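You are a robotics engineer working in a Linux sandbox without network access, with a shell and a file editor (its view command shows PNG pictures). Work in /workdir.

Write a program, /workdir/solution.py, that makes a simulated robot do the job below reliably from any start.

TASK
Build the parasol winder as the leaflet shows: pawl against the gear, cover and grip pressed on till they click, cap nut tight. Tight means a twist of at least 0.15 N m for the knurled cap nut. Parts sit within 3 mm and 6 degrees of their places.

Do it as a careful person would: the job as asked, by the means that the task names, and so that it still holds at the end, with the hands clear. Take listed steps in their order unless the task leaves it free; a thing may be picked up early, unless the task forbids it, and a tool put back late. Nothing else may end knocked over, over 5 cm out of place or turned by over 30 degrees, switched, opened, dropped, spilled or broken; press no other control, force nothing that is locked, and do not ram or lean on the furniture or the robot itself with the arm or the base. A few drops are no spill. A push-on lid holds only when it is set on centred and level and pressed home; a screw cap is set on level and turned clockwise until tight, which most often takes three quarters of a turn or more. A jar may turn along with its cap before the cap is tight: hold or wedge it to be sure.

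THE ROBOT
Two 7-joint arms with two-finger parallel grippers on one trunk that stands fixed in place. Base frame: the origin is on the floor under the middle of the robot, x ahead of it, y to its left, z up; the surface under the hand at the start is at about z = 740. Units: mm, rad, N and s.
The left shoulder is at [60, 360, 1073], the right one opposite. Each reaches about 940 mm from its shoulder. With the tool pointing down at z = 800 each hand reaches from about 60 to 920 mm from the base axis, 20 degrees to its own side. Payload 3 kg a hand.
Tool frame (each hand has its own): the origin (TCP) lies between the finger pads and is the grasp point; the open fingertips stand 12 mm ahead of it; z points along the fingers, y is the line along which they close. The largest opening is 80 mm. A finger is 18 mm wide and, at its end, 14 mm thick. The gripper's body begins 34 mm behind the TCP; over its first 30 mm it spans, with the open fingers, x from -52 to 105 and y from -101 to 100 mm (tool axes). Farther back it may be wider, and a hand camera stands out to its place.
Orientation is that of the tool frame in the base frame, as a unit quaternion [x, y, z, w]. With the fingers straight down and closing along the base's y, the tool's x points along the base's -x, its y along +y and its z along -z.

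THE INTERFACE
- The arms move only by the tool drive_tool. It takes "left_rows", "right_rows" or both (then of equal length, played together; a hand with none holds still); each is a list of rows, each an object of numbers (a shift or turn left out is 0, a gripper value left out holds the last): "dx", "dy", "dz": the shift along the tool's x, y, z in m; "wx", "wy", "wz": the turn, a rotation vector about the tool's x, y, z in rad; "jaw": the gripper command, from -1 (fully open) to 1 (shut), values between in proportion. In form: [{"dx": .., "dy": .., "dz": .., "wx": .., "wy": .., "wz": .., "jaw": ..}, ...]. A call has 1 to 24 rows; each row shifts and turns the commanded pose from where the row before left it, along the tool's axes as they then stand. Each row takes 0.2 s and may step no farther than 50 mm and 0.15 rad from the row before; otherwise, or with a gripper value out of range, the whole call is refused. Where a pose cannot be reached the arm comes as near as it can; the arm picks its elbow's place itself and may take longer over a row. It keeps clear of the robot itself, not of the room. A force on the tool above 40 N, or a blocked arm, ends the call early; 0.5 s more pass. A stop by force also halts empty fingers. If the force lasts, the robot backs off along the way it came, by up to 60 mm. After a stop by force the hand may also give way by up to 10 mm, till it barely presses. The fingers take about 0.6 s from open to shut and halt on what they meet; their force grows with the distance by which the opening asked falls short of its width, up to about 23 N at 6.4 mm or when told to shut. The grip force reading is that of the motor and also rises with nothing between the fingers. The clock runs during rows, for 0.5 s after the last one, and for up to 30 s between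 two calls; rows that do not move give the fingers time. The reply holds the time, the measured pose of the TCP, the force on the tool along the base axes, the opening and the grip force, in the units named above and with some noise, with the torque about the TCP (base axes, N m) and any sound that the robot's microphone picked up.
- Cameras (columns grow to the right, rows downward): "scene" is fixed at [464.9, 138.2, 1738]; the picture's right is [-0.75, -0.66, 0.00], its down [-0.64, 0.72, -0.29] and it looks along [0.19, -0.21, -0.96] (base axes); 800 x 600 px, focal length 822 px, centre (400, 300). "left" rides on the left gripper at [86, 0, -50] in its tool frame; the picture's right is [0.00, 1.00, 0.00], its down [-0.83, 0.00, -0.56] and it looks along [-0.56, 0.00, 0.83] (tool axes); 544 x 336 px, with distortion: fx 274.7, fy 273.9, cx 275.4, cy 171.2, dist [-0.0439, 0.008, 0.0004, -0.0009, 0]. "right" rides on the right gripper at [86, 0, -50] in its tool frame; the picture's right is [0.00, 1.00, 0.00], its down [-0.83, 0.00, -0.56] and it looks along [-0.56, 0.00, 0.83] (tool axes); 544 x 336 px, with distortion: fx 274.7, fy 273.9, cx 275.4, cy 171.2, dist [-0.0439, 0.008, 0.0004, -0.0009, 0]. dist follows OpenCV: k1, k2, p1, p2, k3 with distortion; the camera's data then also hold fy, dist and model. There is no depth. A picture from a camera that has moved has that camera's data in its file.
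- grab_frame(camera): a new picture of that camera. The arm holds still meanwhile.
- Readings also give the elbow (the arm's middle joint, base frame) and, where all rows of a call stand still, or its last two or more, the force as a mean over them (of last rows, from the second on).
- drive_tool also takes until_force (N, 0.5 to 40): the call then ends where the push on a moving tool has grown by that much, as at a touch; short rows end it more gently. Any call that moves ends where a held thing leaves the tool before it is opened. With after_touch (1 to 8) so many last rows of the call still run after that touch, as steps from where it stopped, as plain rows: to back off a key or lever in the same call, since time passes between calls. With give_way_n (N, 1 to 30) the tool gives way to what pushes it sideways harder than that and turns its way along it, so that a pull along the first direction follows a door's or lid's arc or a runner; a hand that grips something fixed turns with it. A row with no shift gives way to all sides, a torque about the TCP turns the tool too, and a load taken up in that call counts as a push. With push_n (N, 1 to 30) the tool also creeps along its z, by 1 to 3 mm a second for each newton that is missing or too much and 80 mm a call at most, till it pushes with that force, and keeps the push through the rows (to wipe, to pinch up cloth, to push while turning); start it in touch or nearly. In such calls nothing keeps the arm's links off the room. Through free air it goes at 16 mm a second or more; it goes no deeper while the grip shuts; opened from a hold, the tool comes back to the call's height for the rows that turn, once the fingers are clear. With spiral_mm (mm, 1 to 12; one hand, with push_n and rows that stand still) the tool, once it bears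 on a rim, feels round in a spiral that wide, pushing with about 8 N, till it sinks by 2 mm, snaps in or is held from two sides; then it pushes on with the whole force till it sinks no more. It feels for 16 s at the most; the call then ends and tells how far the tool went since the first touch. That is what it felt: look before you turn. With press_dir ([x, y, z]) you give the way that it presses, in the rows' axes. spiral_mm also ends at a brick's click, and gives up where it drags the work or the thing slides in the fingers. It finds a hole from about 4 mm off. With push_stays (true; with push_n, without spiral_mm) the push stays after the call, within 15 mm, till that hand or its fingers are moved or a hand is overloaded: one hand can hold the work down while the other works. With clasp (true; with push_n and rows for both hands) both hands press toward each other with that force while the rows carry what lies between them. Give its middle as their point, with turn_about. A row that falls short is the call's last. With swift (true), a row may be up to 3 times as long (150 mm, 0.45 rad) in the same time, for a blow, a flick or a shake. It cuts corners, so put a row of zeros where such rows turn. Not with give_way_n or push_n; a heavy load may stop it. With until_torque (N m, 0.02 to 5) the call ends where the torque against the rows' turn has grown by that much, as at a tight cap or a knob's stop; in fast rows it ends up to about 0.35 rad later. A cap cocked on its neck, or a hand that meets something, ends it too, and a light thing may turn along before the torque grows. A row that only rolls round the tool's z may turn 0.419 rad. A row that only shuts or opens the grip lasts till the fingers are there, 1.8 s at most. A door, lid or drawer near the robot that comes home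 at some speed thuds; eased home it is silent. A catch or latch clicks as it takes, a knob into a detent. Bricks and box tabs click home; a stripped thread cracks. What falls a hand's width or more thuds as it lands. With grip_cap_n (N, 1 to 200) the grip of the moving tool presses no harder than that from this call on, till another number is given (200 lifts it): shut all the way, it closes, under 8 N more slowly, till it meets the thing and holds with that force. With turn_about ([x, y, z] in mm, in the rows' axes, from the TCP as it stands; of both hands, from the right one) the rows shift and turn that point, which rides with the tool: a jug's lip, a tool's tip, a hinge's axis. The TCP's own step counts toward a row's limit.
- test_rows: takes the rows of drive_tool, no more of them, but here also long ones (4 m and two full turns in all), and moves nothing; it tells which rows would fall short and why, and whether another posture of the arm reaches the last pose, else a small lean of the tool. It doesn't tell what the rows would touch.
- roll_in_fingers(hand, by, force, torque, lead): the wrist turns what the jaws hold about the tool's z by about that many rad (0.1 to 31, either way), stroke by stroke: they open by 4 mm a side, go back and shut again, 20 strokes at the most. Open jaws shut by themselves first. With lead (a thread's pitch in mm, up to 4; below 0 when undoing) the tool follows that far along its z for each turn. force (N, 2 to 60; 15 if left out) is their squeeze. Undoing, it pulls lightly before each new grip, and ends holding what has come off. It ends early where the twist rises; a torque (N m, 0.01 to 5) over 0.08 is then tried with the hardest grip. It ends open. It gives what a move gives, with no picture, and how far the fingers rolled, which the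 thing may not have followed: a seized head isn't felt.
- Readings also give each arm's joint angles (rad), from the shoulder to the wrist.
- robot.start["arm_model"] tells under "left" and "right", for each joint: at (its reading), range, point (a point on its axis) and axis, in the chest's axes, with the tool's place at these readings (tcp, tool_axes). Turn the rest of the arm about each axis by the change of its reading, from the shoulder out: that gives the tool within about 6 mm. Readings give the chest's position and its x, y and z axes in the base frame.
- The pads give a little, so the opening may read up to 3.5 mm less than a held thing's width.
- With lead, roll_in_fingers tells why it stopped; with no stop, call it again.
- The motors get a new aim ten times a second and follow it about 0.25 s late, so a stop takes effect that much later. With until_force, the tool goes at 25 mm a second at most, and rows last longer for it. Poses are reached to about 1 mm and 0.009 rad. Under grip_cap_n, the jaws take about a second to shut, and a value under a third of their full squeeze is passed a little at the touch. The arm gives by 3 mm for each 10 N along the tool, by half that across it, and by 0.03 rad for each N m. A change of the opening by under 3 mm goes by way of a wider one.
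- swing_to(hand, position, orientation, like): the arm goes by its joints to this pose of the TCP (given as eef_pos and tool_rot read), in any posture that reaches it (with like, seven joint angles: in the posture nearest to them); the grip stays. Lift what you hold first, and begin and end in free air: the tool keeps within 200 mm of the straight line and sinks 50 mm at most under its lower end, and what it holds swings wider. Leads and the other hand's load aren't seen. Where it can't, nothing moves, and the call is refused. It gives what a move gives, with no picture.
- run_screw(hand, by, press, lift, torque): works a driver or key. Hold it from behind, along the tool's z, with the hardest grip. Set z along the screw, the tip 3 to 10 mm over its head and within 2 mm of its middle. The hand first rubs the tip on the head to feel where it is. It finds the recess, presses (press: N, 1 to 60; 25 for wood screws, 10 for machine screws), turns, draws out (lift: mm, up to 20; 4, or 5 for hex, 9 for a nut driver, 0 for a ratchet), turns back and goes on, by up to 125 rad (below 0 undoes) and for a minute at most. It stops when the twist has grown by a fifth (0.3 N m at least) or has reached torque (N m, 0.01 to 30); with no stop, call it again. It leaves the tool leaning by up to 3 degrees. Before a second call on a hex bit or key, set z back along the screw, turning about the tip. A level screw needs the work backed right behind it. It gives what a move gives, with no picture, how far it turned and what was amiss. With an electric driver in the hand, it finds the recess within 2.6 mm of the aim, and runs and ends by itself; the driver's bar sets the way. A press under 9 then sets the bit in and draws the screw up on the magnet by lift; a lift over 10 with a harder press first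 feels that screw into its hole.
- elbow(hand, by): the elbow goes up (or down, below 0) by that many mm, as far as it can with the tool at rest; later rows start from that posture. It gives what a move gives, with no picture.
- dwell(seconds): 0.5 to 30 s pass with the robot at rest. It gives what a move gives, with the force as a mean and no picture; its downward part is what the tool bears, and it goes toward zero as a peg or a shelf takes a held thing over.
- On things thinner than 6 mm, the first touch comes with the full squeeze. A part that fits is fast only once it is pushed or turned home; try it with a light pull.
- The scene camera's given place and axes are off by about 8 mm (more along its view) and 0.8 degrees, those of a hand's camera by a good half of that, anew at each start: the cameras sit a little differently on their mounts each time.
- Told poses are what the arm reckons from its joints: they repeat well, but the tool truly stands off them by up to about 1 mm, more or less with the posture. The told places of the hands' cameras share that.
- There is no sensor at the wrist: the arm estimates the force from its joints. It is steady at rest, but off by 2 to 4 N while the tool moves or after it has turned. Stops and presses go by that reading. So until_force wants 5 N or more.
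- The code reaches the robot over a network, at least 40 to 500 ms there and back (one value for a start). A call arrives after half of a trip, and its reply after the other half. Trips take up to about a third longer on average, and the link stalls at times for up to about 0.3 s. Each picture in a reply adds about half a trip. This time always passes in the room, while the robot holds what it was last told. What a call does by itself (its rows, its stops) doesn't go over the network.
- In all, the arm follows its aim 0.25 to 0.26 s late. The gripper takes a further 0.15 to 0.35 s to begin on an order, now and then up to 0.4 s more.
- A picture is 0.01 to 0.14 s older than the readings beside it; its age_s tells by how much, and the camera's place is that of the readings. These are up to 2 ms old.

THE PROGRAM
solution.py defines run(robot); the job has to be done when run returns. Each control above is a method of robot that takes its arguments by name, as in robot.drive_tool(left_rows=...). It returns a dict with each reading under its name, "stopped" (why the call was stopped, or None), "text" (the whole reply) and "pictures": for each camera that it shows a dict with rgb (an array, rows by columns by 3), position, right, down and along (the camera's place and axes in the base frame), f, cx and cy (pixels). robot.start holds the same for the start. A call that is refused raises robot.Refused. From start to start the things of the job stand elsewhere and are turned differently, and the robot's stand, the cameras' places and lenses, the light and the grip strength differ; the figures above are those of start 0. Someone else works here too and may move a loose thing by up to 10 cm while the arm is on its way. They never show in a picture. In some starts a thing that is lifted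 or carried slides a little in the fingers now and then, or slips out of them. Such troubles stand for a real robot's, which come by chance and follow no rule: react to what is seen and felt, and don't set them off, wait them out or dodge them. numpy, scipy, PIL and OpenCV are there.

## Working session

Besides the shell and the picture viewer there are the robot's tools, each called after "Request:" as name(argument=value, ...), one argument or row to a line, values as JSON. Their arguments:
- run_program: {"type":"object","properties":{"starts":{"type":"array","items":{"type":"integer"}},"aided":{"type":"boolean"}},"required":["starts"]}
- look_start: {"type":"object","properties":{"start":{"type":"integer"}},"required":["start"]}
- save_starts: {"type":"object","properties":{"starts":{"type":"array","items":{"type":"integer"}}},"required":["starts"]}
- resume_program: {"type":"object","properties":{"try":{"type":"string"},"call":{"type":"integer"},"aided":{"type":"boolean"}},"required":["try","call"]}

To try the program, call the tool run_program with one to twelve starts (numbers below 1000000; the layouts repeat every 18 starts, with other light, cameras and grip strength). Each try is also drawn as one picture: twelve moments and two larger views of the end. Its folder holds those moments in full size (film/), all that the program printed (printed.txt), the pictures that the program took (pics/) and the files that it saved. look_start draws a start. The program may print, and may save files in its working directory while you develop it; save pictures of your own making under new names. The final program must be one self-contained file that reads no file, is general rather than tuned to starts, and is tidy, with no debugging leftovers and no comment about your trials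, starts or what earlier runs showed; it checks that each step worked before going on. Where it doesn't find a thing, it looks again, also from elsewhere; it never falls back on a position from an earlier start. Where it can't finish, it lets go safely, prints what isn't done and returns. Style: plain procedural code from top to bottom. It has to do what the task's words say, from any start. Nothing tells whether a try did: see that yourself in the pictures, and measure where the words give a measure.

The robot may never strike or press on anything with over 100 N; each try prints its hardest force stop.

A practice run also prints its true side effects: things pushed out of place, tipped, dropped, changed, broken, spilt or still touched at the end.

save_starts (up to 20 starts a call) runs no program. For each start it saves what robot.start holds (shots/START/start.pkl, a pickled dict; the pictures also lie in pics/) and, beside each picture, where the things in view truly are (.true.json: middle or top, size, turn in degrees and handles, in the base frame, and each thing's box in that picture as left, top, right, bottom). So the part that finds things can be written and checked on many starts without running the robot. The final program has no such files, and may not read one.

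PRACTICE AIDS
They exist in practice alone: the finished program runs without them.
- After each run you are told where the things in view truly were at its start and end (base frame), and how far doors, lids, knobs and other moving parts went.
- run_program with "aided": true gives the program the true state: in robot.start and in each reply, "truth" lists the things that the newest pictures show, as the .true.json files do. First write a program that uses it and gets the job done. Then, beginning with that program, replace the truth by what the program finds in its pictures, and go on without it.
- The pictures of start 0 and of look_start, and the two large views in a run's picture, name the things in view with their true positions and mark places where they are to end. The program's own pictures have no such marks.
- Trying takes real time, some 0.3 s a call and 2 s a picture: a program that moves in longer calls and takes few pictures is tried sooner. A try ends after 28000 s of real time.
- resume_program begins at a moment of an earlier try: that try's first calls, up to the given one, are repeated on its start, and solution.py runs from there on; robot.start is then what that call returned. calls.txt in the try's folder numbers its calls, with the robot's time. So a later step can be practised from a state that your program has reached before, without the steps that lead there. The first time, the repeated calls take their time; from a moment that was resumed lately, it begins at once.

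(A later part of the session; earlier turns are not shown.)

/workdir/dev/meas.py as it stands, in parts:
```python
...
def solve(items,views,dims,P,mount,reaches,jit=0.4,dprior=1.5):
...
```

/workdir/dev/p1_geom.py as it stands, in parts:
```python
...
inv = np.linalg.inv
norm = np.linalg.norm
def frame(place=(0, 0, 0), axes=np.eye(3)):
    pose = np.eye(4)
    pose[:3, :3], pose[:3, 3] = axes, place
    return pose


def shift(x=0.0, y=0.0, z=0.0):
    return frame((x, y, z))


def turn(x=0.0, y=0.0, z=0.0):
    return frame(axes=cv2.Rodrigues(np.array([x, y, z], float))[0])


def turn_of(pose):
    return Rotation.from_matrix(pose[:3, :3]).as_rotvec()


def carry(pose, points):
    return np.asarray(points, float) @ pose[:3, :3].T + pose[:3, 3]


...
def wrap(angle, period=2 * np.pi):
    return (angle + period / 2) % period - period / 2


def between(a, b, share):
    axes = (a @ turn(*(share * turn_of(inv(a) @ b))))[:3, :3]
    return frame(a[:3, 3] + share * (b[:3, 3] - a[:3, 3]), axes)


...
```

View /tmp/m.png

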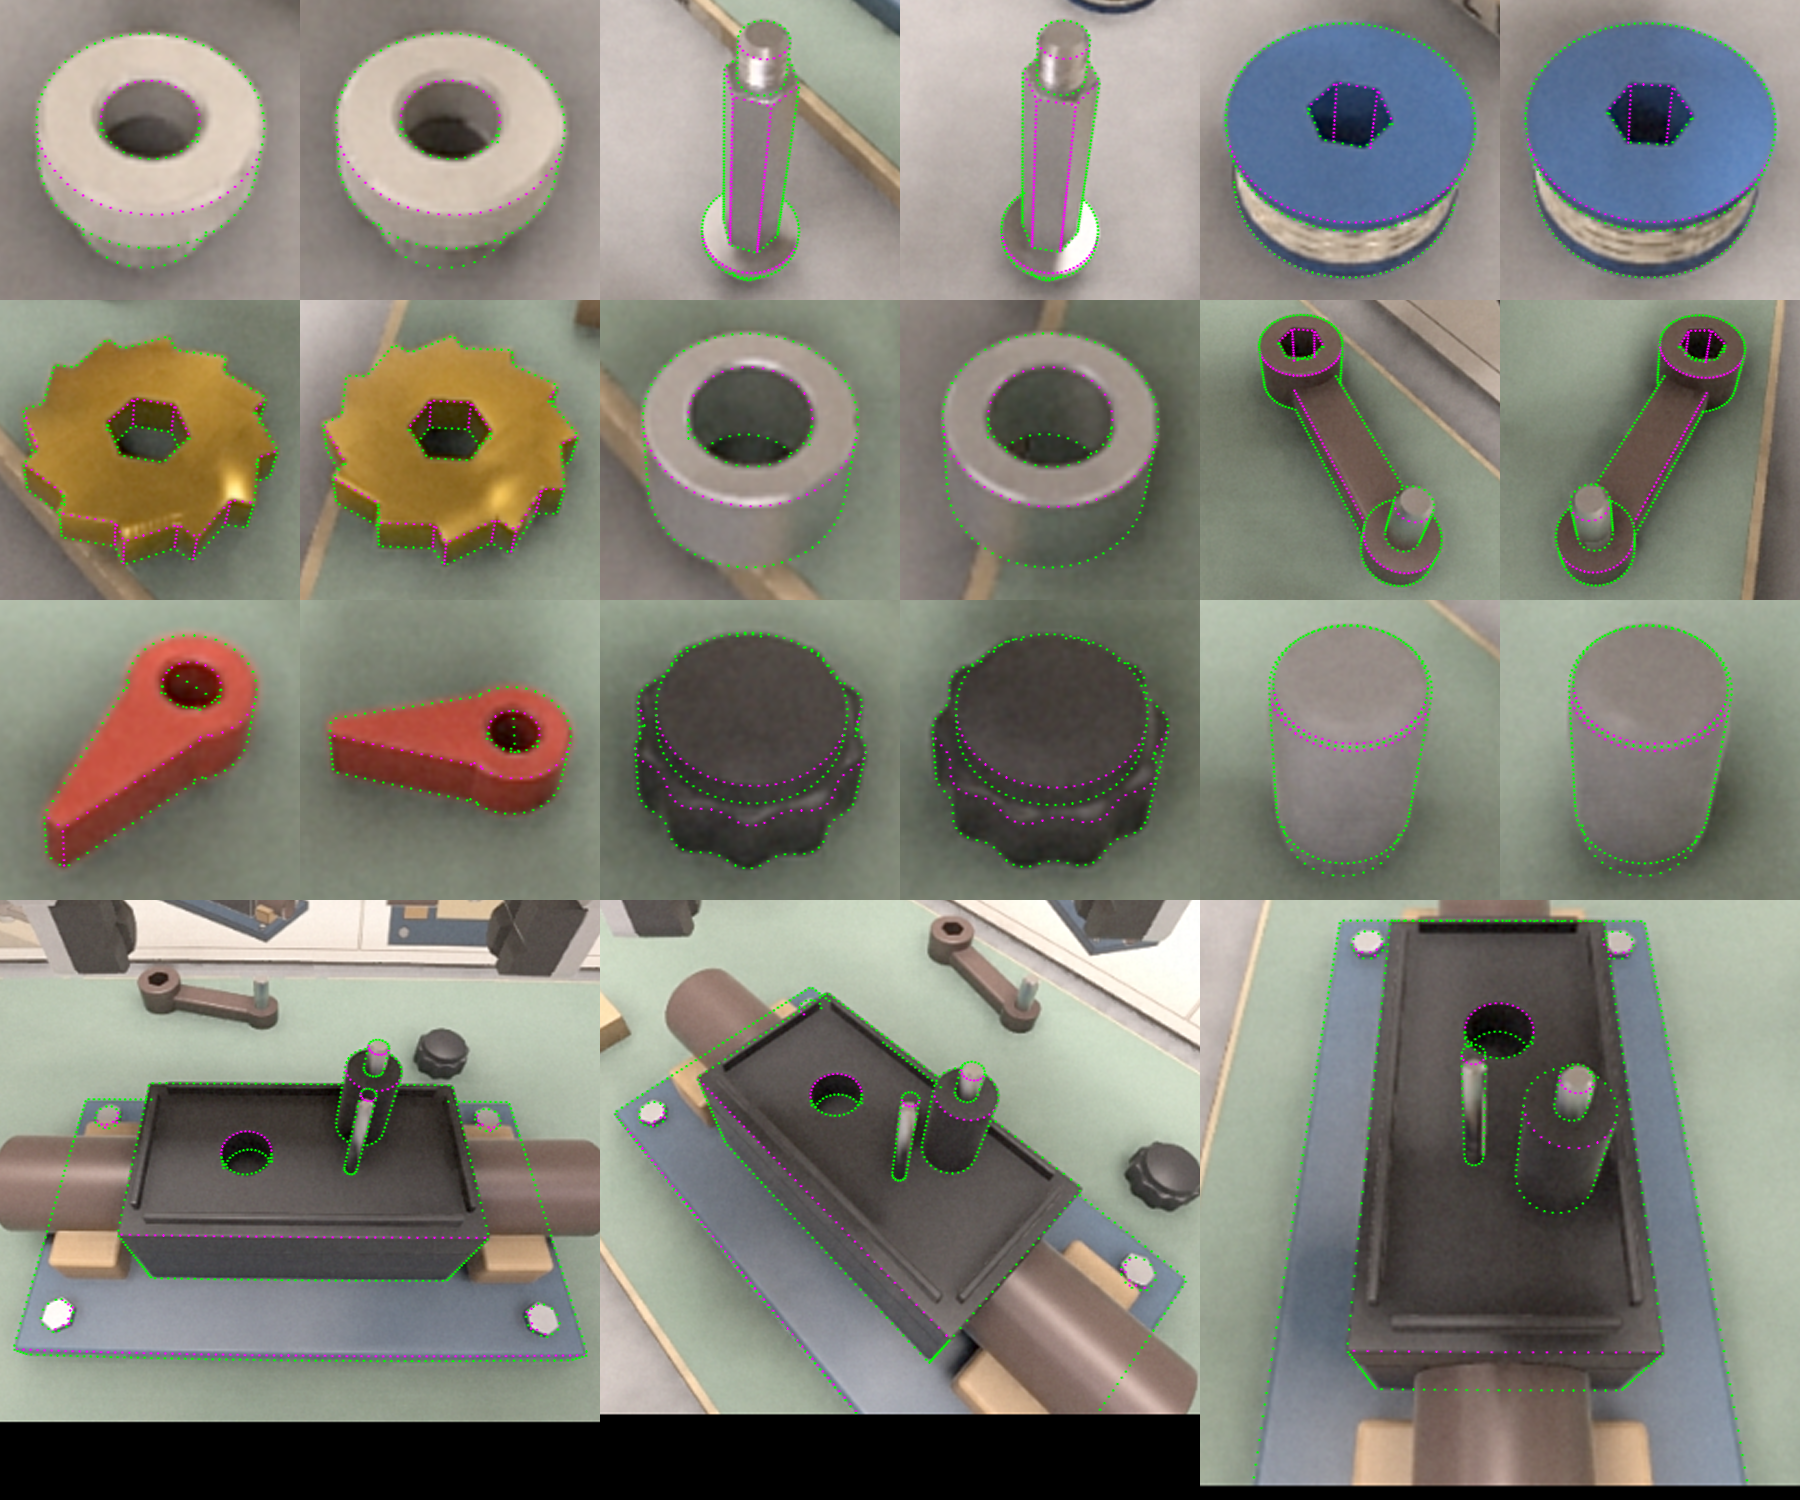

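```bash
cd /workdir; cat > dev/p4_move.py <<'E'


# ---------------------------------------------------------------- arms

HANDS = {"left": 1, "right": -1}
DOWN = turn(y=np.pi)
STILL = {"dx": 0.0}
world = {}


def command(name, **arguments):
    """Calls the robot and keeps its newest readings."""
    reply = getattr(world["robot"], name)(**arguments)
    if "left_eef_pos" in reply:
        world["reply"] = reply
    return reply


def reading(hand, name):
    return np.array(world["reply"][f"{hand}_{name}"], float)


def tool(hand):
    return frame(reading(hand, "eef_pos"), Rotation.from_quat(reading(hand, "tool_rot")).as_matrix())


def hand_pose(place, yaw=0.0, pitch=0.0):
    """Fingers down; at yaw 0 the camera is on the robot's side, and a pitch above 0 raises it."""
    return shift(*place) @ turn(z=yaw) @ turn(y=pitch) @ DOWN


def arm_state(hand, joints):
    """The tool's pose at these joint angles, and its motion for each joint."""
    model = world["robot"].start["arm_model"][hand]
    pose = frame(world["robot"].start["chest position"], np.transpose(world["robot"].start["chest axes"]))
    axes, points = [], []
    for point, axis, angle in zip(np.array(model["point"]), np.array(model["axis"]), joints - model["at"]):
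        axes.append(pose[:3, :3] @ axis)
        points.append(carry(pose, point))
        link = turn(*(axis * angle))
        link[:3, 3] = point - link[:3, :3] @ point
        pose = pose @ link
    pose = pose @ frame(model["tcp"], np.transpose(model["tool_axes"]))
    return pose, np.c_[np.cross(axes, pose[:3, 3] - points) / 400, axes].T


def bearing(hand, pose):
    x, y, _ = pose[:3, 3] - world["robot"].start["arm_model"][hand]["point"][0]
    return np.arctan2(y, x)


def wrist_yaw(hand, pose):
    """The tool's turn about the vertical, counted within the range of the last joint."""
    axes = pose @ DOWN
    yaw = np.arctan2(axes[1, 0] - axes[0, 1], axes[0, 0] + axes[1, 1])
    middle = bearing(hand, pose) - HANDS[hand] * np.pi / 4
    return middle + wrap(yaw - middle)


def posture(hand, pose):
    """Joint angles, elbow up, that reach a pose, and how far they stay from their limits (below 0: no reach)."""
    low, high = np.transpose(world["robot"].start["arm_model"][hand]["range"])
    low[3] = max(low[3], 0.5)
    side, towards = HANDS[hand], bearing(hand, pose)
    joints = np.array([-side * towards, 0.5, 0, 1.9, 0, 0.75, side * (wrist_yaw(hand, pose) - towards)])
    ease = np.array([1, 1, 0.3, 1, 1, 1, 1])
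    for _ in range(25):
        reached, motion = arm_state(hand, joints)
        error = np.r_[(pose[:3, 3] - reached[:3, 3]) / 400, turn_of(pose @ inv(reached))]
        if norm(error) < 0.002:
            return joints, min((joints - low).min(), (high - joints).min())
        step = ease * (motion.T @ np.linalg.solve((motion * ease) @ motion.T + 0.002 * np.eye(6), error))
        joints = np.clip(joints + step / max(1, 2 * norm(step)), low, high)
    return joints, -1.0


def glide(hand, start, goal, step, spin):
    """Poses from start to goal in even steps, turning the way that the wrist can."""
    yaws = [wrist_yaw(hand, pose) for pose in (start, goal)]
    first, last = (pose @ turn(z=yaw) for pose, yaw in zip((start, goal), yaws))
    angle = abs(yaws[1] - yaws[0]) + norm(turn_of(inv(first) @ last))
    count = int(np.ceil(max(norm(goal[:3, 3] - start[:3, 3]) / step, angle / spin, 1e-6)))
    return [between(first, last, share) @ turn(z=-np.interp(share, (0, 1), yaws))
            for share in np.arange(1, count + 1) / count]


def rows_of(poses):
    rows = []
    for before, after in zip(poses, poses[1:]):
        step = inv(before) @ after
        values = np.r_[step[:3, 3] / 1000, turn_of(step)].tolist()
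        rows.append(dict(zip(("dx", "dy", "dz", "wx", "wy", "wz"), values)))
    return rows


def route(hand, goals, step=40.0, spin=0.14):
    poses = [world["aim"][hand]]
    for goal in goals:
        poses += glide(hand, poses[-1], goal, step, spin)
    return rows_of(poses)


def drive(hand, rows, **options):
    return command("drive_tool", **{f"{hand}_rows": rows}, **options)


def go(hand, *goals, step=40.0, spin=0.14, **options):
    """Moves through the poses. Rows count from the commanded pose, which is not told, so it is tracked here."""
    start = world["aim"][hand]
    rows = route(hand, goals, step, spin) + ([] if options else [STILL])
    for first in range(0, len(rows), 24):
        reply = drive(hand, rows[first:first + 24], **options)
        if reply["stopped"]:
            break
    miss = inv(goals[-1]) @ tool(hand)
    arrived = not reply["stopped"] and norm(miss[:3, 3]) < 4 and norm(turn_of(miss)) < 0.03
    trust = 0.25 + min(0.5, norm(goals[-1][:3, 3] - start[:3, 3]) / 400)
    world["aim"][hand] = between(goals[-1], tool(hand), trust) if arrived else tool(hand)
    return arrived


def rest(seconds=0.5):
    return command("dwell", seconds=seconds)


def open_to(hand, width, **options):
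    drive(hand, [{"jaw": float(np.clip(1 - width / 40, -1, 1))}], **options)
    return float(reading(hand, "gripper_width"))


def at_height(pose, z):
    return shift(z=z - pose[2, 3]) @ pose
E
cat > dev/e4.py <<'E'

import pickle,time
SH=[]
def snap(h,tag):
    rest()
    r=command('grab_frame',camera=h); p=dict(r['pictures'][h]); p.update(tag=tag,hand=h,tool=tool(h),truth=r.get('truth'),w=float(reading(h,'gripper_width')),q=reading(h,'joint angles')); SH.append(p)
def aimed(c,dist,yaw,pitch):
    return hand_pose(c,yaw,pitch)@shift(*-(np.array([86,0,-50])+dist*np.array([-.56,0,.83])))
def G(h,*p):
    ok=go(h,*p)
    m=inv(p[-1])@tool(h)
    print(h,ok,p[-1][:3,3],m[:3,3],turn_of(m)*1000,world['reply']['stopped'],reading(h,'joint angles'),posture(h,p[-1]))
def run(robot):
    np.set_printoptions(precision=2,suppress=True,linewidth=200); t0=time.time()
    world.update(robot=robot,reply=robot.start); world['aim']={h:tool(h) for h in HANDS}
    park={h:hand_pose((360,s*400,1000)) for h,s in HANDS.items()}
    T={t['name']:t for t in robot.start['truth']}
    for h in HANDS: G(h,park[h])
    for h,s in HANDS.items():
        for x,y,yaw,pitch in [(350,290,0,.1),(500,290,0,.1),(640,290,0,.1),(750,290,0,0),(750,90,0,0),(640,90,0,.1),(500,90,0,.1),(350,90,0,.1)]:
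            G(h,hand_pose((x,s*y,925),yaw,pitch)); snap(h,'survey')
        c=np.array(T['winder housing']['centre']); c[2]=800
        for yaw,pitch,d in [(-.5,0,150),(.6,0,150),(1.57,0,150),(2.9,0,150),(0,.55,150),(0,-.3,190)]:
            G(h,aimed(c,d,-s*yaw,pitch)); snap(h,'calib')
        for n,t in T.items():
            c=np.array(t['centre'])
            if n in('winder housing','winder job board','winder leaflet') or (c[1]>0)!=(s>0): continue
            for yaw in (-.5,.5):
                p=aimed(c,135,yaw-s*.3,0); p=at_height(p,max(p[2,3],845))
                if posture(h,p)[1]<.05: p=at_height(aimed(c,170,yaw-s*.3,-.3),860)
                if abs(p[0,3]-T['winder housing']['centre'][0])<70: p=at_height(p,max(p[2,3],865))
                G(h,at_height(world['aim'][h],880),at_height(p,880),p); snap(h,n)
        G(h,at_height(world['aim'][h],900),park[h])
    pickle.dump(SH,open('shots.pkl','wb')); print(time.time()-t0)
    print('\n'*3000)
E
cat dev/p1_geom.py dev/p4_move.py dev/e4.py > solution.py
```

```text
(no output)
```

Request:
run_program(
  starts=[0,2,5],
  aided=true,
)

```text
start 0: the program ran to its end; ended at 208 s after 150 calls; force stops 0; side effects: none; picture: runs/006_start0/film.png
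truly, at the start (base frame, mm): small white bush middle [522.0, 17.0, 750.0], turned -124.0 degrees; winder spindle middle [754.0, -345.0, 782.0], turned 22.0 degrees; cord spool middle [550.0, -54.0, 749.0], turned 117.0 degrees; brass ratchet gear middle [576.0, -304.0, 755.0], turned 22.0 degrees; spacer sleeve middle [697.0, 213.0, 758.0], turned -107.0 degrees; crank arm middle [804.0, -138.0, 765.0], turned 131.0 degrees; red pawl middle [680.0, -272.0, 755.0], turned 49.0 degrees; beige winder cover middle [802.0, 223.0, 772.0], turned -105.0 degrees; knurled cap nut middle [722.0, -191.0, 759.0], turned -134.0 degrees; grey crank grip middle [758.0, -280.0, 770.0], turned -2.0 degrees; winder housing middle [660.0, -30.0, 798.0], turned -90.0 degrees; winder job board middle [695.0, -30.0, 755.0], turned -90.0 degrees
truly, at the end (base frame, mm): small white bush middle [522.0, 17.0, 750.0], turned -124.0 degrees; winder spindle middle [754.0, -345.0, 782.0], turned 22.0 degrees; cord spool middle [550.0, -54.0, 749.0], turned 117.0 degrees; brass ratchet gear middle [576.0, -304.0, 755.0], turned 22.0 degrees; spacer sleeve middle [697.0, 213.0, 758.0], turned -107.0 degrees; crank arm middle [804.0, -138.0, 765.0], turned 131.0 degrees; red pawl middle [680.0, -272.0, 755.0], turned 49.0 degrees; beige winder cover middle [802.0, 223.0, 772.0], turned -105.0 degrees; knurled cap nut middle [722.0, -191.0, 759.0], turned -134.0 degrees; grey crank grip middle [758.0, -280.0, 770.0], turned -2.0 degrees

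start 2: the program ran to its end; ended at 154 s after 149 calls; force stops 5, the hardest at 47 N; side effects: none; picture: runs/006_start2/film.png
truly, at the start (base frame, mm): small white bush middle [713.0, 289.0, 749.0], turned -120.0 degrees; winder spindle middle [841.0, 31.0, 793.0], turned 101.0 degrees; cord spool middle [725.0, 211.0, 760.0], turned 124.0 degrees; brass ratchet gear middle [665.0, -275.0, 755.0], turned 90.0 degrees; spacer sleeve middle [610.0, -47.0, 751.0], turned 93.0 degrees; crank arm middle [840.0, -32.0, 765.0], turned -38.0 degrees; red pawl middle [798.0, -243.0, 755.0], turned -55.0 degrees; beige winder cover middle [851.0, 191.0, 772.0], turned -80.0 degrees; knurled cap nut middle [717.0, -219.0, 759.0], turned -150.0 degrees; grey crank grip middle [836.0, -309.0, 770.0], turned 178.0 degrees; winder housing middle [710.0, -30.0, 798.0], turned -90.0 degrees; winder job board middle [745.0, -30.0, 755.0], turned -90.0 degrees
truly, at the end (base frame, mm): small white bush middle [713.0, 289.0, 749.0], turned -120.0 degrees; winder spindle middle [841.0, 31.0, 793.0], turned 101.0 degrees; cord spool middle [725.0, 211.0, 760.0], turned 124.0 degrees; brass ratchet gear middle [665.0, -275.0, 755.0], turned 90.0 degrees; spacer sleeve middle [610.0, -47.0, 751.0], turned 93.0 degrees; crank arm middle [840.0, -32.0, 765.0], turned -38.0 degrees; red pawl middle [798.0, -243.0, 755.0], turned -55.0 degrees; beige winder cover middle [851.0, 191.0, 772.0], turned -80.0 degrees; knurled cap nut middle [717.0, -219.0, 759.0], turned -150.0 degrees; grey crank grip middle [836.0, -309.0, 770.0], turned 178.0 degrees; winder housing middle [710.0, -30.0, 798.0], turned -90.0 degrees; winder job board middle [745.0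, -30.0, 755.0], turned -90.0 degrees; winder leaflet middle [1016.0, -54.0, 873.0], turned -90.0 degrees

start 5: the program ran to its end; ended at 199 s after 150 calls; force stops 0; side effects: none; picture: runs/006_start5/film.png
truly, at the start (base frame, mm): small white bush middle [776.0, -103.0, 760.0], turned 128.0 degrees; winder spindle middle [553.0, -254.0, 782.0], turned 166.0 degrees; cord spool middle [636.0, 279.0, 757.0], turned -96.0 degrees; brass ratchet gear middle [457.0, -176.0, 744.0], turned -173.0 degrees; spacer sleeve middle [830.0, -127.0, 752.0], turned -91.0 degrees; crank arm middle [802.0, -199.0, 765.0], turned 157.0 degrees; red pawl middle [675.0, -252.0, 755.0], turned -161.0 degrees; beige winder cover middle [786.0, 182.0, 772.0], turned 94.0 degrees; knurled cap nut middle [680.0, -165.0, 759.0], turned -143.0 degrees; grey crank grip middle [737.0, -286.0, 770.0], turned -155.0 degrees; winder housing middle [660.0, -30.0, 798.0], turned -90.0 degrees; winder job board middle [695.0, -30.0, 755.0], turned -90.0 degrees
truly, at the end (base frame, mm): small white bush middle [776.0, -103.0, 760.0], turned 128.0 degrees; winder spindle middle [553.0, -254.0, 782.0], turned 166.0 degrees; cord spool middle [636.0, 279.0, 757.0], turned -96.0 degrees; brass ratchet gear middle [457.0, -176.0, 744.0], turned -173.0 degrees; spacer sleeve middle [830.0, -127.0, 752.0], turned -91.0 degrees; crank arm middle [802.0, -199.0, 765.0], turned 157.0 degrees; red pawl middle [675.0, -252.0, 755.0], turned -161.0 degrees; beige winder cover middle [786.0, 182.0, 772.0], turned 94.0 degrees; knurled cap nut middle [680.0, -165.0, 759.0], turned -143.0 degrees; grey crank grip middle [737.0, -286.0, 770.0], turned -155.0 degrees
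```

```bash
cd /workdir; ls runs; df -h . | tail -1; du -sh runs; for d in runs/00[678]*; do grep -c True $d/printed.txt; grep -v '^$' $d/printed.txt | grep -v True; done; grep -v '^$' runs/007*/printed.txt | sed -n '9,26p' | sed 's/array//;s/np.float64//' | cut -c1-210
```

```text
002_start10
003_start12
005_start2
006_start0
006_start2
006_start5
/dev/vda        252G  1.7G   80G   3% /
199M	runs
50
left False [700.65 -30.   862.47] [15.45  0.5   4.74] [ -79.21 -162.36  882.56] None [ 0.41  1.29  0.33  0.51 -0.12  1.69 -0.33] (array([0.45, 1.5 , 0.24, 0.5 , 0.04, 2.05, 0.54]), -1.0)
right False [700.65 -30.   862.47] [ 7.03 -0.8   2.4 ] [  13.1   -73.93 -387.33] None [ 0.36  1.32  0.22  0.43 -0.    1.82  0.08] (array([0.38, 1.4 , 0.15, 0.5 , 0.08, 1.95, 0.46]), -1.0)
107.58216547966003
25
left False [750.65 -30.   862.47] [29.6  0.4  9.2] [-307.93 -241.95 1658.2 ] None [ 0.41  1.31  0.38  0.46 -0.28  1.58 -1.11] (array([0.46, 1.65, 0.25, 0.5 , 0.01, 2.39, 0.51]), -1.0)
left False [658.68 -30.   896.86] [-48.88  -2.6   39.99] [ 317.84  382.68 1465.86] None [ 0.49  1.5   0.56  0.11 -0.5   1.7  -0.94] (array([ 0.65,  0.61, -0.07,  1.74, -0.25,  0.56,  0.8 ]), np.float64(1.1222474878739326))
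left False [720.25 281.54 865.  ] [-221.2  -217.54  -15.4 ] [131.75  86.17 678.58] None [ 0.48  1.49  0.64  0.11 -0.58  1.71 -0.93] (array([ 0.12,  0.61,  0.  ,  1.75, -0.  ,  0.78, -0.68]), np.float64(1.1224502457488141))
left False [723.19 291.07 865.  ] [  66.93 -310.56  -15.3 ] [  77.11  157.26 1660.58] None [ 0.47  1.49  0.7   0.11 -0.64  1.71 -0.92] (array([ 0.1 ,  0.61,  0.  ,  1.74, -0.  ,  0.79,  0.3 ]), np.float64(1.1176619686822242))
left False [816.12  56.62 860.  ] [  -1.23 -119.4   -20.34] [210.38 365.86 596.7 ] None [ 0.46  1.5   0.85  0.12 -0.79  1.69 -0.88] (array([ 0.34,  0.98,  0.04,  1.17,  0.14,  0.72, -0.54]), np.float64(0.6731992649291574))
left False [806.    23.91 860.  ] [ 67.   -28.52 -41.56] [ 258.16  342.71 1448.64] None [ 0.45  1.51  1.08  0.1  -1.04  1.67 -0.72] (array([ 0.48,  1.02, -0.05,  1.09, -0.19,  0.8 ,  0.78]), np.float64(0.5895797328503452))
left False [732.25 203.54 865.  ] [-161.36 -148.97  -15.  ] [ 72.26  72.44 456.17] None [ 0.44  1.51  1.15  0.12 -1.11  1.68 -0.71] (array([ 0.23,  0.68,  0.  ,  1.63, -0.  ,  0.84, -0.57]), np.float64(1.0523904252916547))
left False [735.19 213.07 865.  ] [  40.77 -222.81  -14.8 ] [  33.22  106.5  1433.57] None [ 0.43  1.52  1.23  0.12 -1.19  1.68 -0.69] (array([ 0.21,  0.68,  0.  ,  1.63, -0.  ,  0.84,  0.41]), np.float64(1.0503899477834124))
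left False [826.12 216.62 860.  ] [-105.06 -218.8    10.73] [137.86 366.87 413.72] None [ 0.42  1.52  1.22  0.12 -1.19  1.68 -0.69] (array([ 0.12,  0.87,  0.06,  1.38,  0.22,  0.67, -0.8 ]), np.float64(0.8611732104304438))
left False [816.   183.91 860.  ] [  95.1  -170.31  -50.04] [ 233.    347.61 1357.72] None [ 0.42  1.53  1.36  0.11 -1.33  1.68 -0.65] (array([ 0.28,  0.84, -0.05,  1.43, -0.17,  0.6 ,  0.58]), np.float64(0.8848261609927682))
left False [ 360.  400. 1000.] [-385.9 -402.5   99. ] [  29.66   95.34 1169.55] None [ 0.41  1.5   1.35  0.12 -1.32  1.71 -0.64] (array([-0.13, -0.71,  0.  ,  2.91,  0.  ,  0.94, -0.13]), np.float64(0.12410346382461102))
right False [750. -90. 925.] [ -3.  -58.3   1.7] [-22.  -2.  18.] None [-0.44  1.08  1.14  1.38 -0.97  1.28  0.75] (array([ 0.37,  0.76, -0.  ,  1.32, -0.  ,  1.06,  0.37]), np.float64(0.8213434015850283))
right False [640. -90. 925.] [-111.7   -62.2    -8.59] [ -44.66 -103.98   11.79] stopped in row 1 (left hand): the force on the tool passed its limit at 46 N (the readings are from after the stop) (hand on the other arm); the commanded pose is now the measured one [-0.49  1.15  1.23  1.39 -1.05  1.31  0.77] (array([0.42, 0.48, 0.01, 1.77, 0.04, 0.99, 0.4 ]), np.float64(1.2463183254243742))
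right False [500. -90. 925.] [-184.51  -65.5   -13.19] [-21.19 -71.95  63.07] stopped in row 4 (left hand): the force on the tool passed its limit at 47 N (the readings are from after the stop) (hand on the other arm); the commanded pose is now the measured one [-0.65  1.06  1.28  1.68 -1.04  1.26  0.93] (array([0.52, 0.15, 0.01, 2.27, 0.07, 0.81, 0.49]), np.float64(0.7715129866197947))
right False [350. -90. 925.] [-267.54  -65.5   -20.01] [-36.27 -47.84 124.39] stopped in row 4 (left hand): the force on the tool passed its limit at 41 N (the readings are from after the stop) (hand on the other arm); the commanded pose is now the measured one [-0.8   1.    1.35  1.94 -1.01  1.2   1.08] (array([ 0.72, -0.16,  0.01,  2.67,  0.11,  0.71,  0.65]), np.float64(0.36405575269254653))
right False [711.76 -30.96 874.5 ] [  18.42 -144.11  -40.1 ] [ -29.06   40.62 -353.75] None [-0.77  1.    1.33  1.92 -1.02  1.17  1.1 ] (array([ 0.47,  0.78, -0.  ,  1.41, -0.  ,  0.95,  0.97]), np.float64(0.9123888027332685))
right False [711.65 -28.87 874.5 ] [136.61 -50.64 -39.8 ] [-53.31  19.94 740.  ] None [-0.77  1.    1.33  1.92 -1.02  1.17  1.09] (array([ 0.47,  0.79, -0.  ,  1.4 , -0.  ,  0.95, -0.13]), np.float64(0.9028917199859543))
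right False [710.  -28.  874.5] [119.87  82.51 -39.8 ] [ -64.12   -9.59 1709.67] None [-0.77  1.    1.33  1.92 -1.02  1.17  1.09] (array([ 0.47,  0.78, -0.  ,  1.41, -0.  ,  0.95, -1.1 ]), np.float64(0.9146118829929364))
right False [708.06 -29.52 874.5 ] [-50.02 134.14 -39.8 ] [ -59.82  -63.28 3038.99] None [-0.77  1.    1.33  1.92 -1.02  1.17  1.09] (array([ 0.47,  0.77, -0.  ,  1.43, -0.  ,  0.94, -2.43]), np.float64(0.928615039682517))
right False [750.65 -30.   862.47] [ 132.08 -117.8    20.18] [ -83.29 -514.96  123.74] None [-0.77  1.    1.33  1.92 -1.02  1.17  1.09] (array([0.38, 1.56, 0.21, 0.5 , 0.02, 2.2 , 0.45]), -1.0)
right False [658.68 -30.   896.86] [  24.73 -117.8   -25.9 ] [-24.7  333.49 146.13] None [-0.77  1.    1.33  1.92 -1.02  1.17  1.09] (array([ 0.58,  0.52, -0.07,  1.89, -0.25,  0.48,  0.73]), np.float64(1.0568443750995362))
right False [ 675.19 -277.07  865.  ] [ 71.66 118.49 -38.3 ] [-64.89  34.66 -63.77] stopped in row 2 (right hand): the force on the tool passed its limit at 40 N (the readings are from after the stop) (hand on the other arm); the commanded pose is now the measured one [-0.78  1.03  1.32  1.92 -1.05  1.14  1.1 ] (array([ 0.13,  0.49, -0.  ,  1.95, -0.  ,  0.7 ,  0.33]), np.float64(1.0870445460630076))
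right False [620.19 -49.07 845.  ] [-41.62 -88.02 -34.1 ] [   8.22    1.2  -422.42] None [-0.7   1.08  1.27  1.85 -1.15  1.19  0.78] (array([ 0.51,  0.58, -0.  ,  1.86, -0.  ,  0.7 ,  0.71]), np.float64(1.1489448366504338))
right False [617.25 -39.54 845.  ] [ 56.5  -91.33 -35.4 ] [  7.47   3.16 577.58] None [-0.7   1.08  1.28  1.85 -1.15  1.19  0.78] (array([ 0.52,  0.58, -0.  ,  1.85, -0.  ,  0.7 , -0.28]), np.float64(1.143943073107311))
right False [805.   -24.91 860.  ] [ 122.75 -148.43  -59.32] [ -55.4   294.71 -420.42] None [-0.7   1.08  1.28  1.85 -1.15  1.19  0.78] (array([ 0.48,  1.02, -0.06,  1.1 , -0.19,  0.79,  0.78]), np.float64(0.6044062717074661))
right False [815.12 -57.62 860.  ] [165.05  63.17 -71.15] [ 90.85 292.5  558.22] None [-0.69  1.08  1.27  1.84 -1.15  1.19  0.76] (array([ 0.34,  0.98,  0.04,  1.19,  0.14,  0.71, -0.54]), np.float64(0.6870238713902808))
right False [ 808.19 -245.07  845.  ] [172.95  70.   -35.2 ] [  -0.61  -26.3  -448.68] stopped in row 3 (right hand): the force on the tool passed its limit at 41 N (the readings are from after the stop) (hand on the other arm); the commanded pose is now the measured one [-0.68  1.08  1.26  1.84 -1.16  1.16  0.75] (array([ 0.15,  0.93, -0.  ,  1.22, -0.  ,  0.99,  0.35]), np.float64(0.7246408537392193))
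91.3494610786438
50
left False [700.65 -30.   862.47] [15.15  0.1   5.03] [ -79.   -161.84  905.82] None [ 0.42  1.33  0.34  0.43 -0.13  1.73 -0.35] (array([0.45, 1.5 , 0.23, 0.5 , 0.04, 2.05, 0.54]), -1.0)
right False [700.65 -30.   862.47] [ 7.21 -0.6   1.92] [  15.88  -73.95 -382.48] None [ 0.36  1.33  0.24  0.43 -0.03  1.82  0.09] (array([0.38, 1.4 , 0.15, 0.5 , 0.09, 1.95, 0.46]), -1.0)
106.2490668296814grep: runs/007*/printed.txt: No such file or directory
```

```bash
cd /workdir; python3 - <<'E'
s=open('dev/e4.py').read()
s=s.replace("[(-.5,0,150),(.6,0,150),(1.57,0,150),(2.9,0,150),(0,.55,150),(0,-.3,190)]","[(-.6,0,150),(0.3,-.25,180),(1.3,0,150),(2.0,.45,160),(2.9,0,150)]")
s=s.replace("    ok=go(h,*p)\n","    if min(posture(h,q)[1] for q in p)<.1: print('skip',p[-1][:3,3]); return\n    ok=go(h,*p)\n")
s=s.replace("def run(robot):","    if not ok: pickle.dump(SH,open('shots.pkl','wb')); raise SystemExit\ndef run(robot):")
s=s.replace("(360,s*400,1000)","(400,s*420,1000)")
open('dev/e4.py','w').write(s)
E
cat dev/p1_geom.py dev/p4_move.py dev/e4.py > solution.py; grep -v '^$' runs/006_start0/printed.txt | sed -n '1,24p' | sed 's/array//;s/np.float64//' | cut -c1-200
```

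```text
left True [ 360.  400. 1000.] [ 0.1 -0.2  0.1] [-0.  0. -2.] None [-0.03 -0.72 -0.12  2.91 -0.09  0.95 -0.06] (([-0.13, -0.71,  0.  ,  2.91,  0.  ,  0.94, -0.13]), (0.1239246491750361))
right True [ 360. -400. 1000.] [ 0.6  0.7 -0.6] [-2.  0. -2.] None [ 0.01 -0.72 -0.15  2.91 -0.12  0.95 -0.04] (([-0.13, -0.71, -0.  ,  2.91, -0.  ,  0.94, -0.13]), (0.12338972731286724))
left True [350. 290. 925.] [-0.11  0.2   0.09] [-0.1  -1.98  2.  ] None [ 0.18 -0.47  0.06  2.95  0.07  0.76  0.17] (([ 0.23, -0.47,  0.  ,  2.95,  0.03,  0.76,  0.2 ]), (0.08296276664579061))
left True [500. 290. 925.] [-0.15  0.    0.49] [1.9  2.01 2.1 ] None [ 0.12 -0.02  0.03  2.5   0.02  0.76  0.13] (([ 0.15, -0.02,  0.  ,  2.5 ,  0.02,  0.76,  0.14]), (0.5412389688869061))
left True [640. 290. 925.] [-0.1  -0.2  -0.01] [1.9  2.01 2.1 ] None [0.1  0.34 0.01 1.99 0.01 0.92 0.11] (([0.11, 0.34, 0.  , 2.  , 0.01, 0.91, 0.11]), (1.0415703589951841))
left True [750. 290. 925.] [ 0.6 -0.1  0.3] [-2.  0.  4.] None [ 0.1   0.59  0.01  1.6  -0.01  0.95  0.1 ] (([ 0.1 ,  0.59,  0.  ,  1.6 , -0.  ,  0.95,  0.1 ]), (1.0992005116316457))
left True [750.  90. 925.] [-0.1 -0.3  0.2] [-2. -2.  0.] None [ 0.34  0.76  0.05  1.32 -0.04  1.06  0.39] (([ 0.37,  0.76,  0.  ,  1.32, -0.  ,  1.06,  0.37]), (0.819938106702085))
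left True [640.  90. 925.] [ 0.15 -0.4  -0.49] [-0.1  -5.98  2.  ] None [ 0.35  0.48  0.09  1.77 -0.    0.98  0.43] (([0.42, 0.48, 0.01, 1.76, 0.04, 0.99, 0.4 ]), (1.2456995759869292))
left True [500.  90. 925.] [-0.45 -0.2  -0.55] [ 0.1   4.01 -2.  ] None [0.4  0.16 0.14 2.26 0.04 0.81 0.51] (([0.52, 0.16, 0.01, 2.26, 0.07, 0.81, 0.49]), (0.7720956967680621))
left True [350.  90. 925.] [ 0.12 -0.5  -0.19] [ 2.1   0.02 -1.9 ] None [ 0.5  -0.17  0.24  2.67  0.17  0.72  0.61] (([ 0.72, -0.16,  0.01,  2.67,  0.11,  0.71,  0.65]), (0.36445603785057923))
left True [661.76 -29.04 874.5 ] [-0.7   0.35  0.9 ] [-6.31  0.45 -3.55] None [ 0.51  0.74  0.08  1.48 -0.07  0.92  1.12] (([ 0.57,  0.74,  0.  ,  1.49, -0.  ,  0.91,  1.07]), (0.9886652663394575))
left True [661.65 -31.13 874.5 ] [ 0.03  0.13 -0.2 ] [-0.59 -1.91  1.12] None [ 0.36  0.76  0.28  1.48 -0.24  0.93  0.1 ] (([ 0.58,  0.74,  0.  ,  1.48, -0.  ,  0.92, -0.02]), (0.9837195111954333))
left True [660.  -32.  874.5] [-0.5 -0.1 -0.9] [-1.41  1.41  3.63] None [ 0.24  0.8   0.44  1.47 -0.39  0.96 -0.79] (([ 0.58,  0.74,  0.  ,  1.49, -0.  ,  0.91, -0.99]), (0.9880554864486425))
left True [658.06 -30.48 874.5 ] [ 0.4  -0.19 -0.1 ] [-0.24  1.98 -0.92] None [ 0.08  0.86  0.65  1.48 -0.58  1.   -2.02] (([ 0.58,  0.73,  0.  ,  1.5 , -0.  ,  0.91, -2.32]), (0.9957754930004021))
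left False [700.65 -30.   862.47] [15.45  0.5   4.74] [ -79.21 -162.36  882.56] None [ 0.41  1.29  0.33  0.51 -0.12  1.69 -0.33] (([0.45, 1.5 , 0.24, 0.5 , 0.04, 2.05, 0.54]), -1.0)
left True [608.68 -30.   896.86] [-0.37 -0.7  -0.13] [ 1.98  0.93 -0.3 ] None [ 0.76  0.5  -0.13  1.92 -0.24  0.5   0.85] (([ 0.71,  0.5 , -0.08,  1.92, -0.29,  0.5 ,  0.88]), (1.0772864945695284))
left True [529.25   9.54 845.  ] [ 0.14 -0.06 -0.2 ] [ 1.84 -0.78 -0.72] None [ 0.47  0.46  0.17  2.09 -0.13  0.61 -0.07] (([ 0.64,  0.45,  0.  ,  2.09, -0.  ,  0.6 , -0.16]), (0.9488634542118142))
left True [532.19  19.07 845.  ] [-0.35 -0.34  0.  ] [-2.19  1.79 -2.32] None [ 0.61  0.45  0.02  2.1  -0.01  0.6   0.84] (([ 0.63,  0.44,  0.  ,  2.1 , -0.  ,  0.6 ,  0.83]), (0.9361313192012926))
left True [704.25 205.54 865.  ] [-0.07  0.01 -0.3 ] [ 1.84 -0.78 -0.72] None [ 0.14  0.6   0.11  1.76 -0.08  0.78 -0.51] (([ 0.24,  0.6 ,  0.  ,  1.76, -0.  ,  0.78, -0.56]), (1.129118316426199))
left True [707.19 215.07 865.  ] [-0.54  0.13  0.  ] [-0.2   1.99 -0.33] None [ 0.28  0.6  -0.07  1.76  0.06  0.78  0.39] (([ 0.22,  0.6 ,  0.  ,  1.76, -0.  ,  0.78,  0.42]), (1.1272839593289783))
left True [809.25 215.54 845.  ] [-0.77  0.45  0.  ] [-2.62 -1.06  1.12] None [ 0.12  0.96  0.1   1.17 -0.1   1.01 -0.56] (([ 0.19,  0.96,  0.  ,  1.18, -0.  ,  1.01, -0.61]), (0.6764188564063953))
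left True [812.19 225.07 845.  ] [ 0.77 -0.32 -0.5 ] [-1.79 -2.19 -0.33] None [ 0.22  0.96 -0.06  1.17  0.06  1.01  0.35] (([ 0.18,  0.96,  0.  ,  1.17, -0.  ,  1.01,  0.38]), (0.6675753876011192))
left True [ 360.  400. 1000.] [ 0.7 -0.7  1.3] [ 2. -2. -6.] None [ 0.05 -0.73 -0.2   2.92 -0.16  0.95  0.  ] (([-0.13, -0.71,  0.  ,  2.91,  0.  ,  0.94, -0.13]), (0.1239246491750361))
right True [ 350. -290.  925.] [-0.09 -0.6  -0.11] [-2.3  -3.98  5.89] None [ 0.21 -0.47  0.02  2.96  0.05  0.75  0.2 ] (([ 0.23, -0.47,  0.  ,  2.95,  0.03,  0.76,  0.2 ]), (0.08252322337837636))
```

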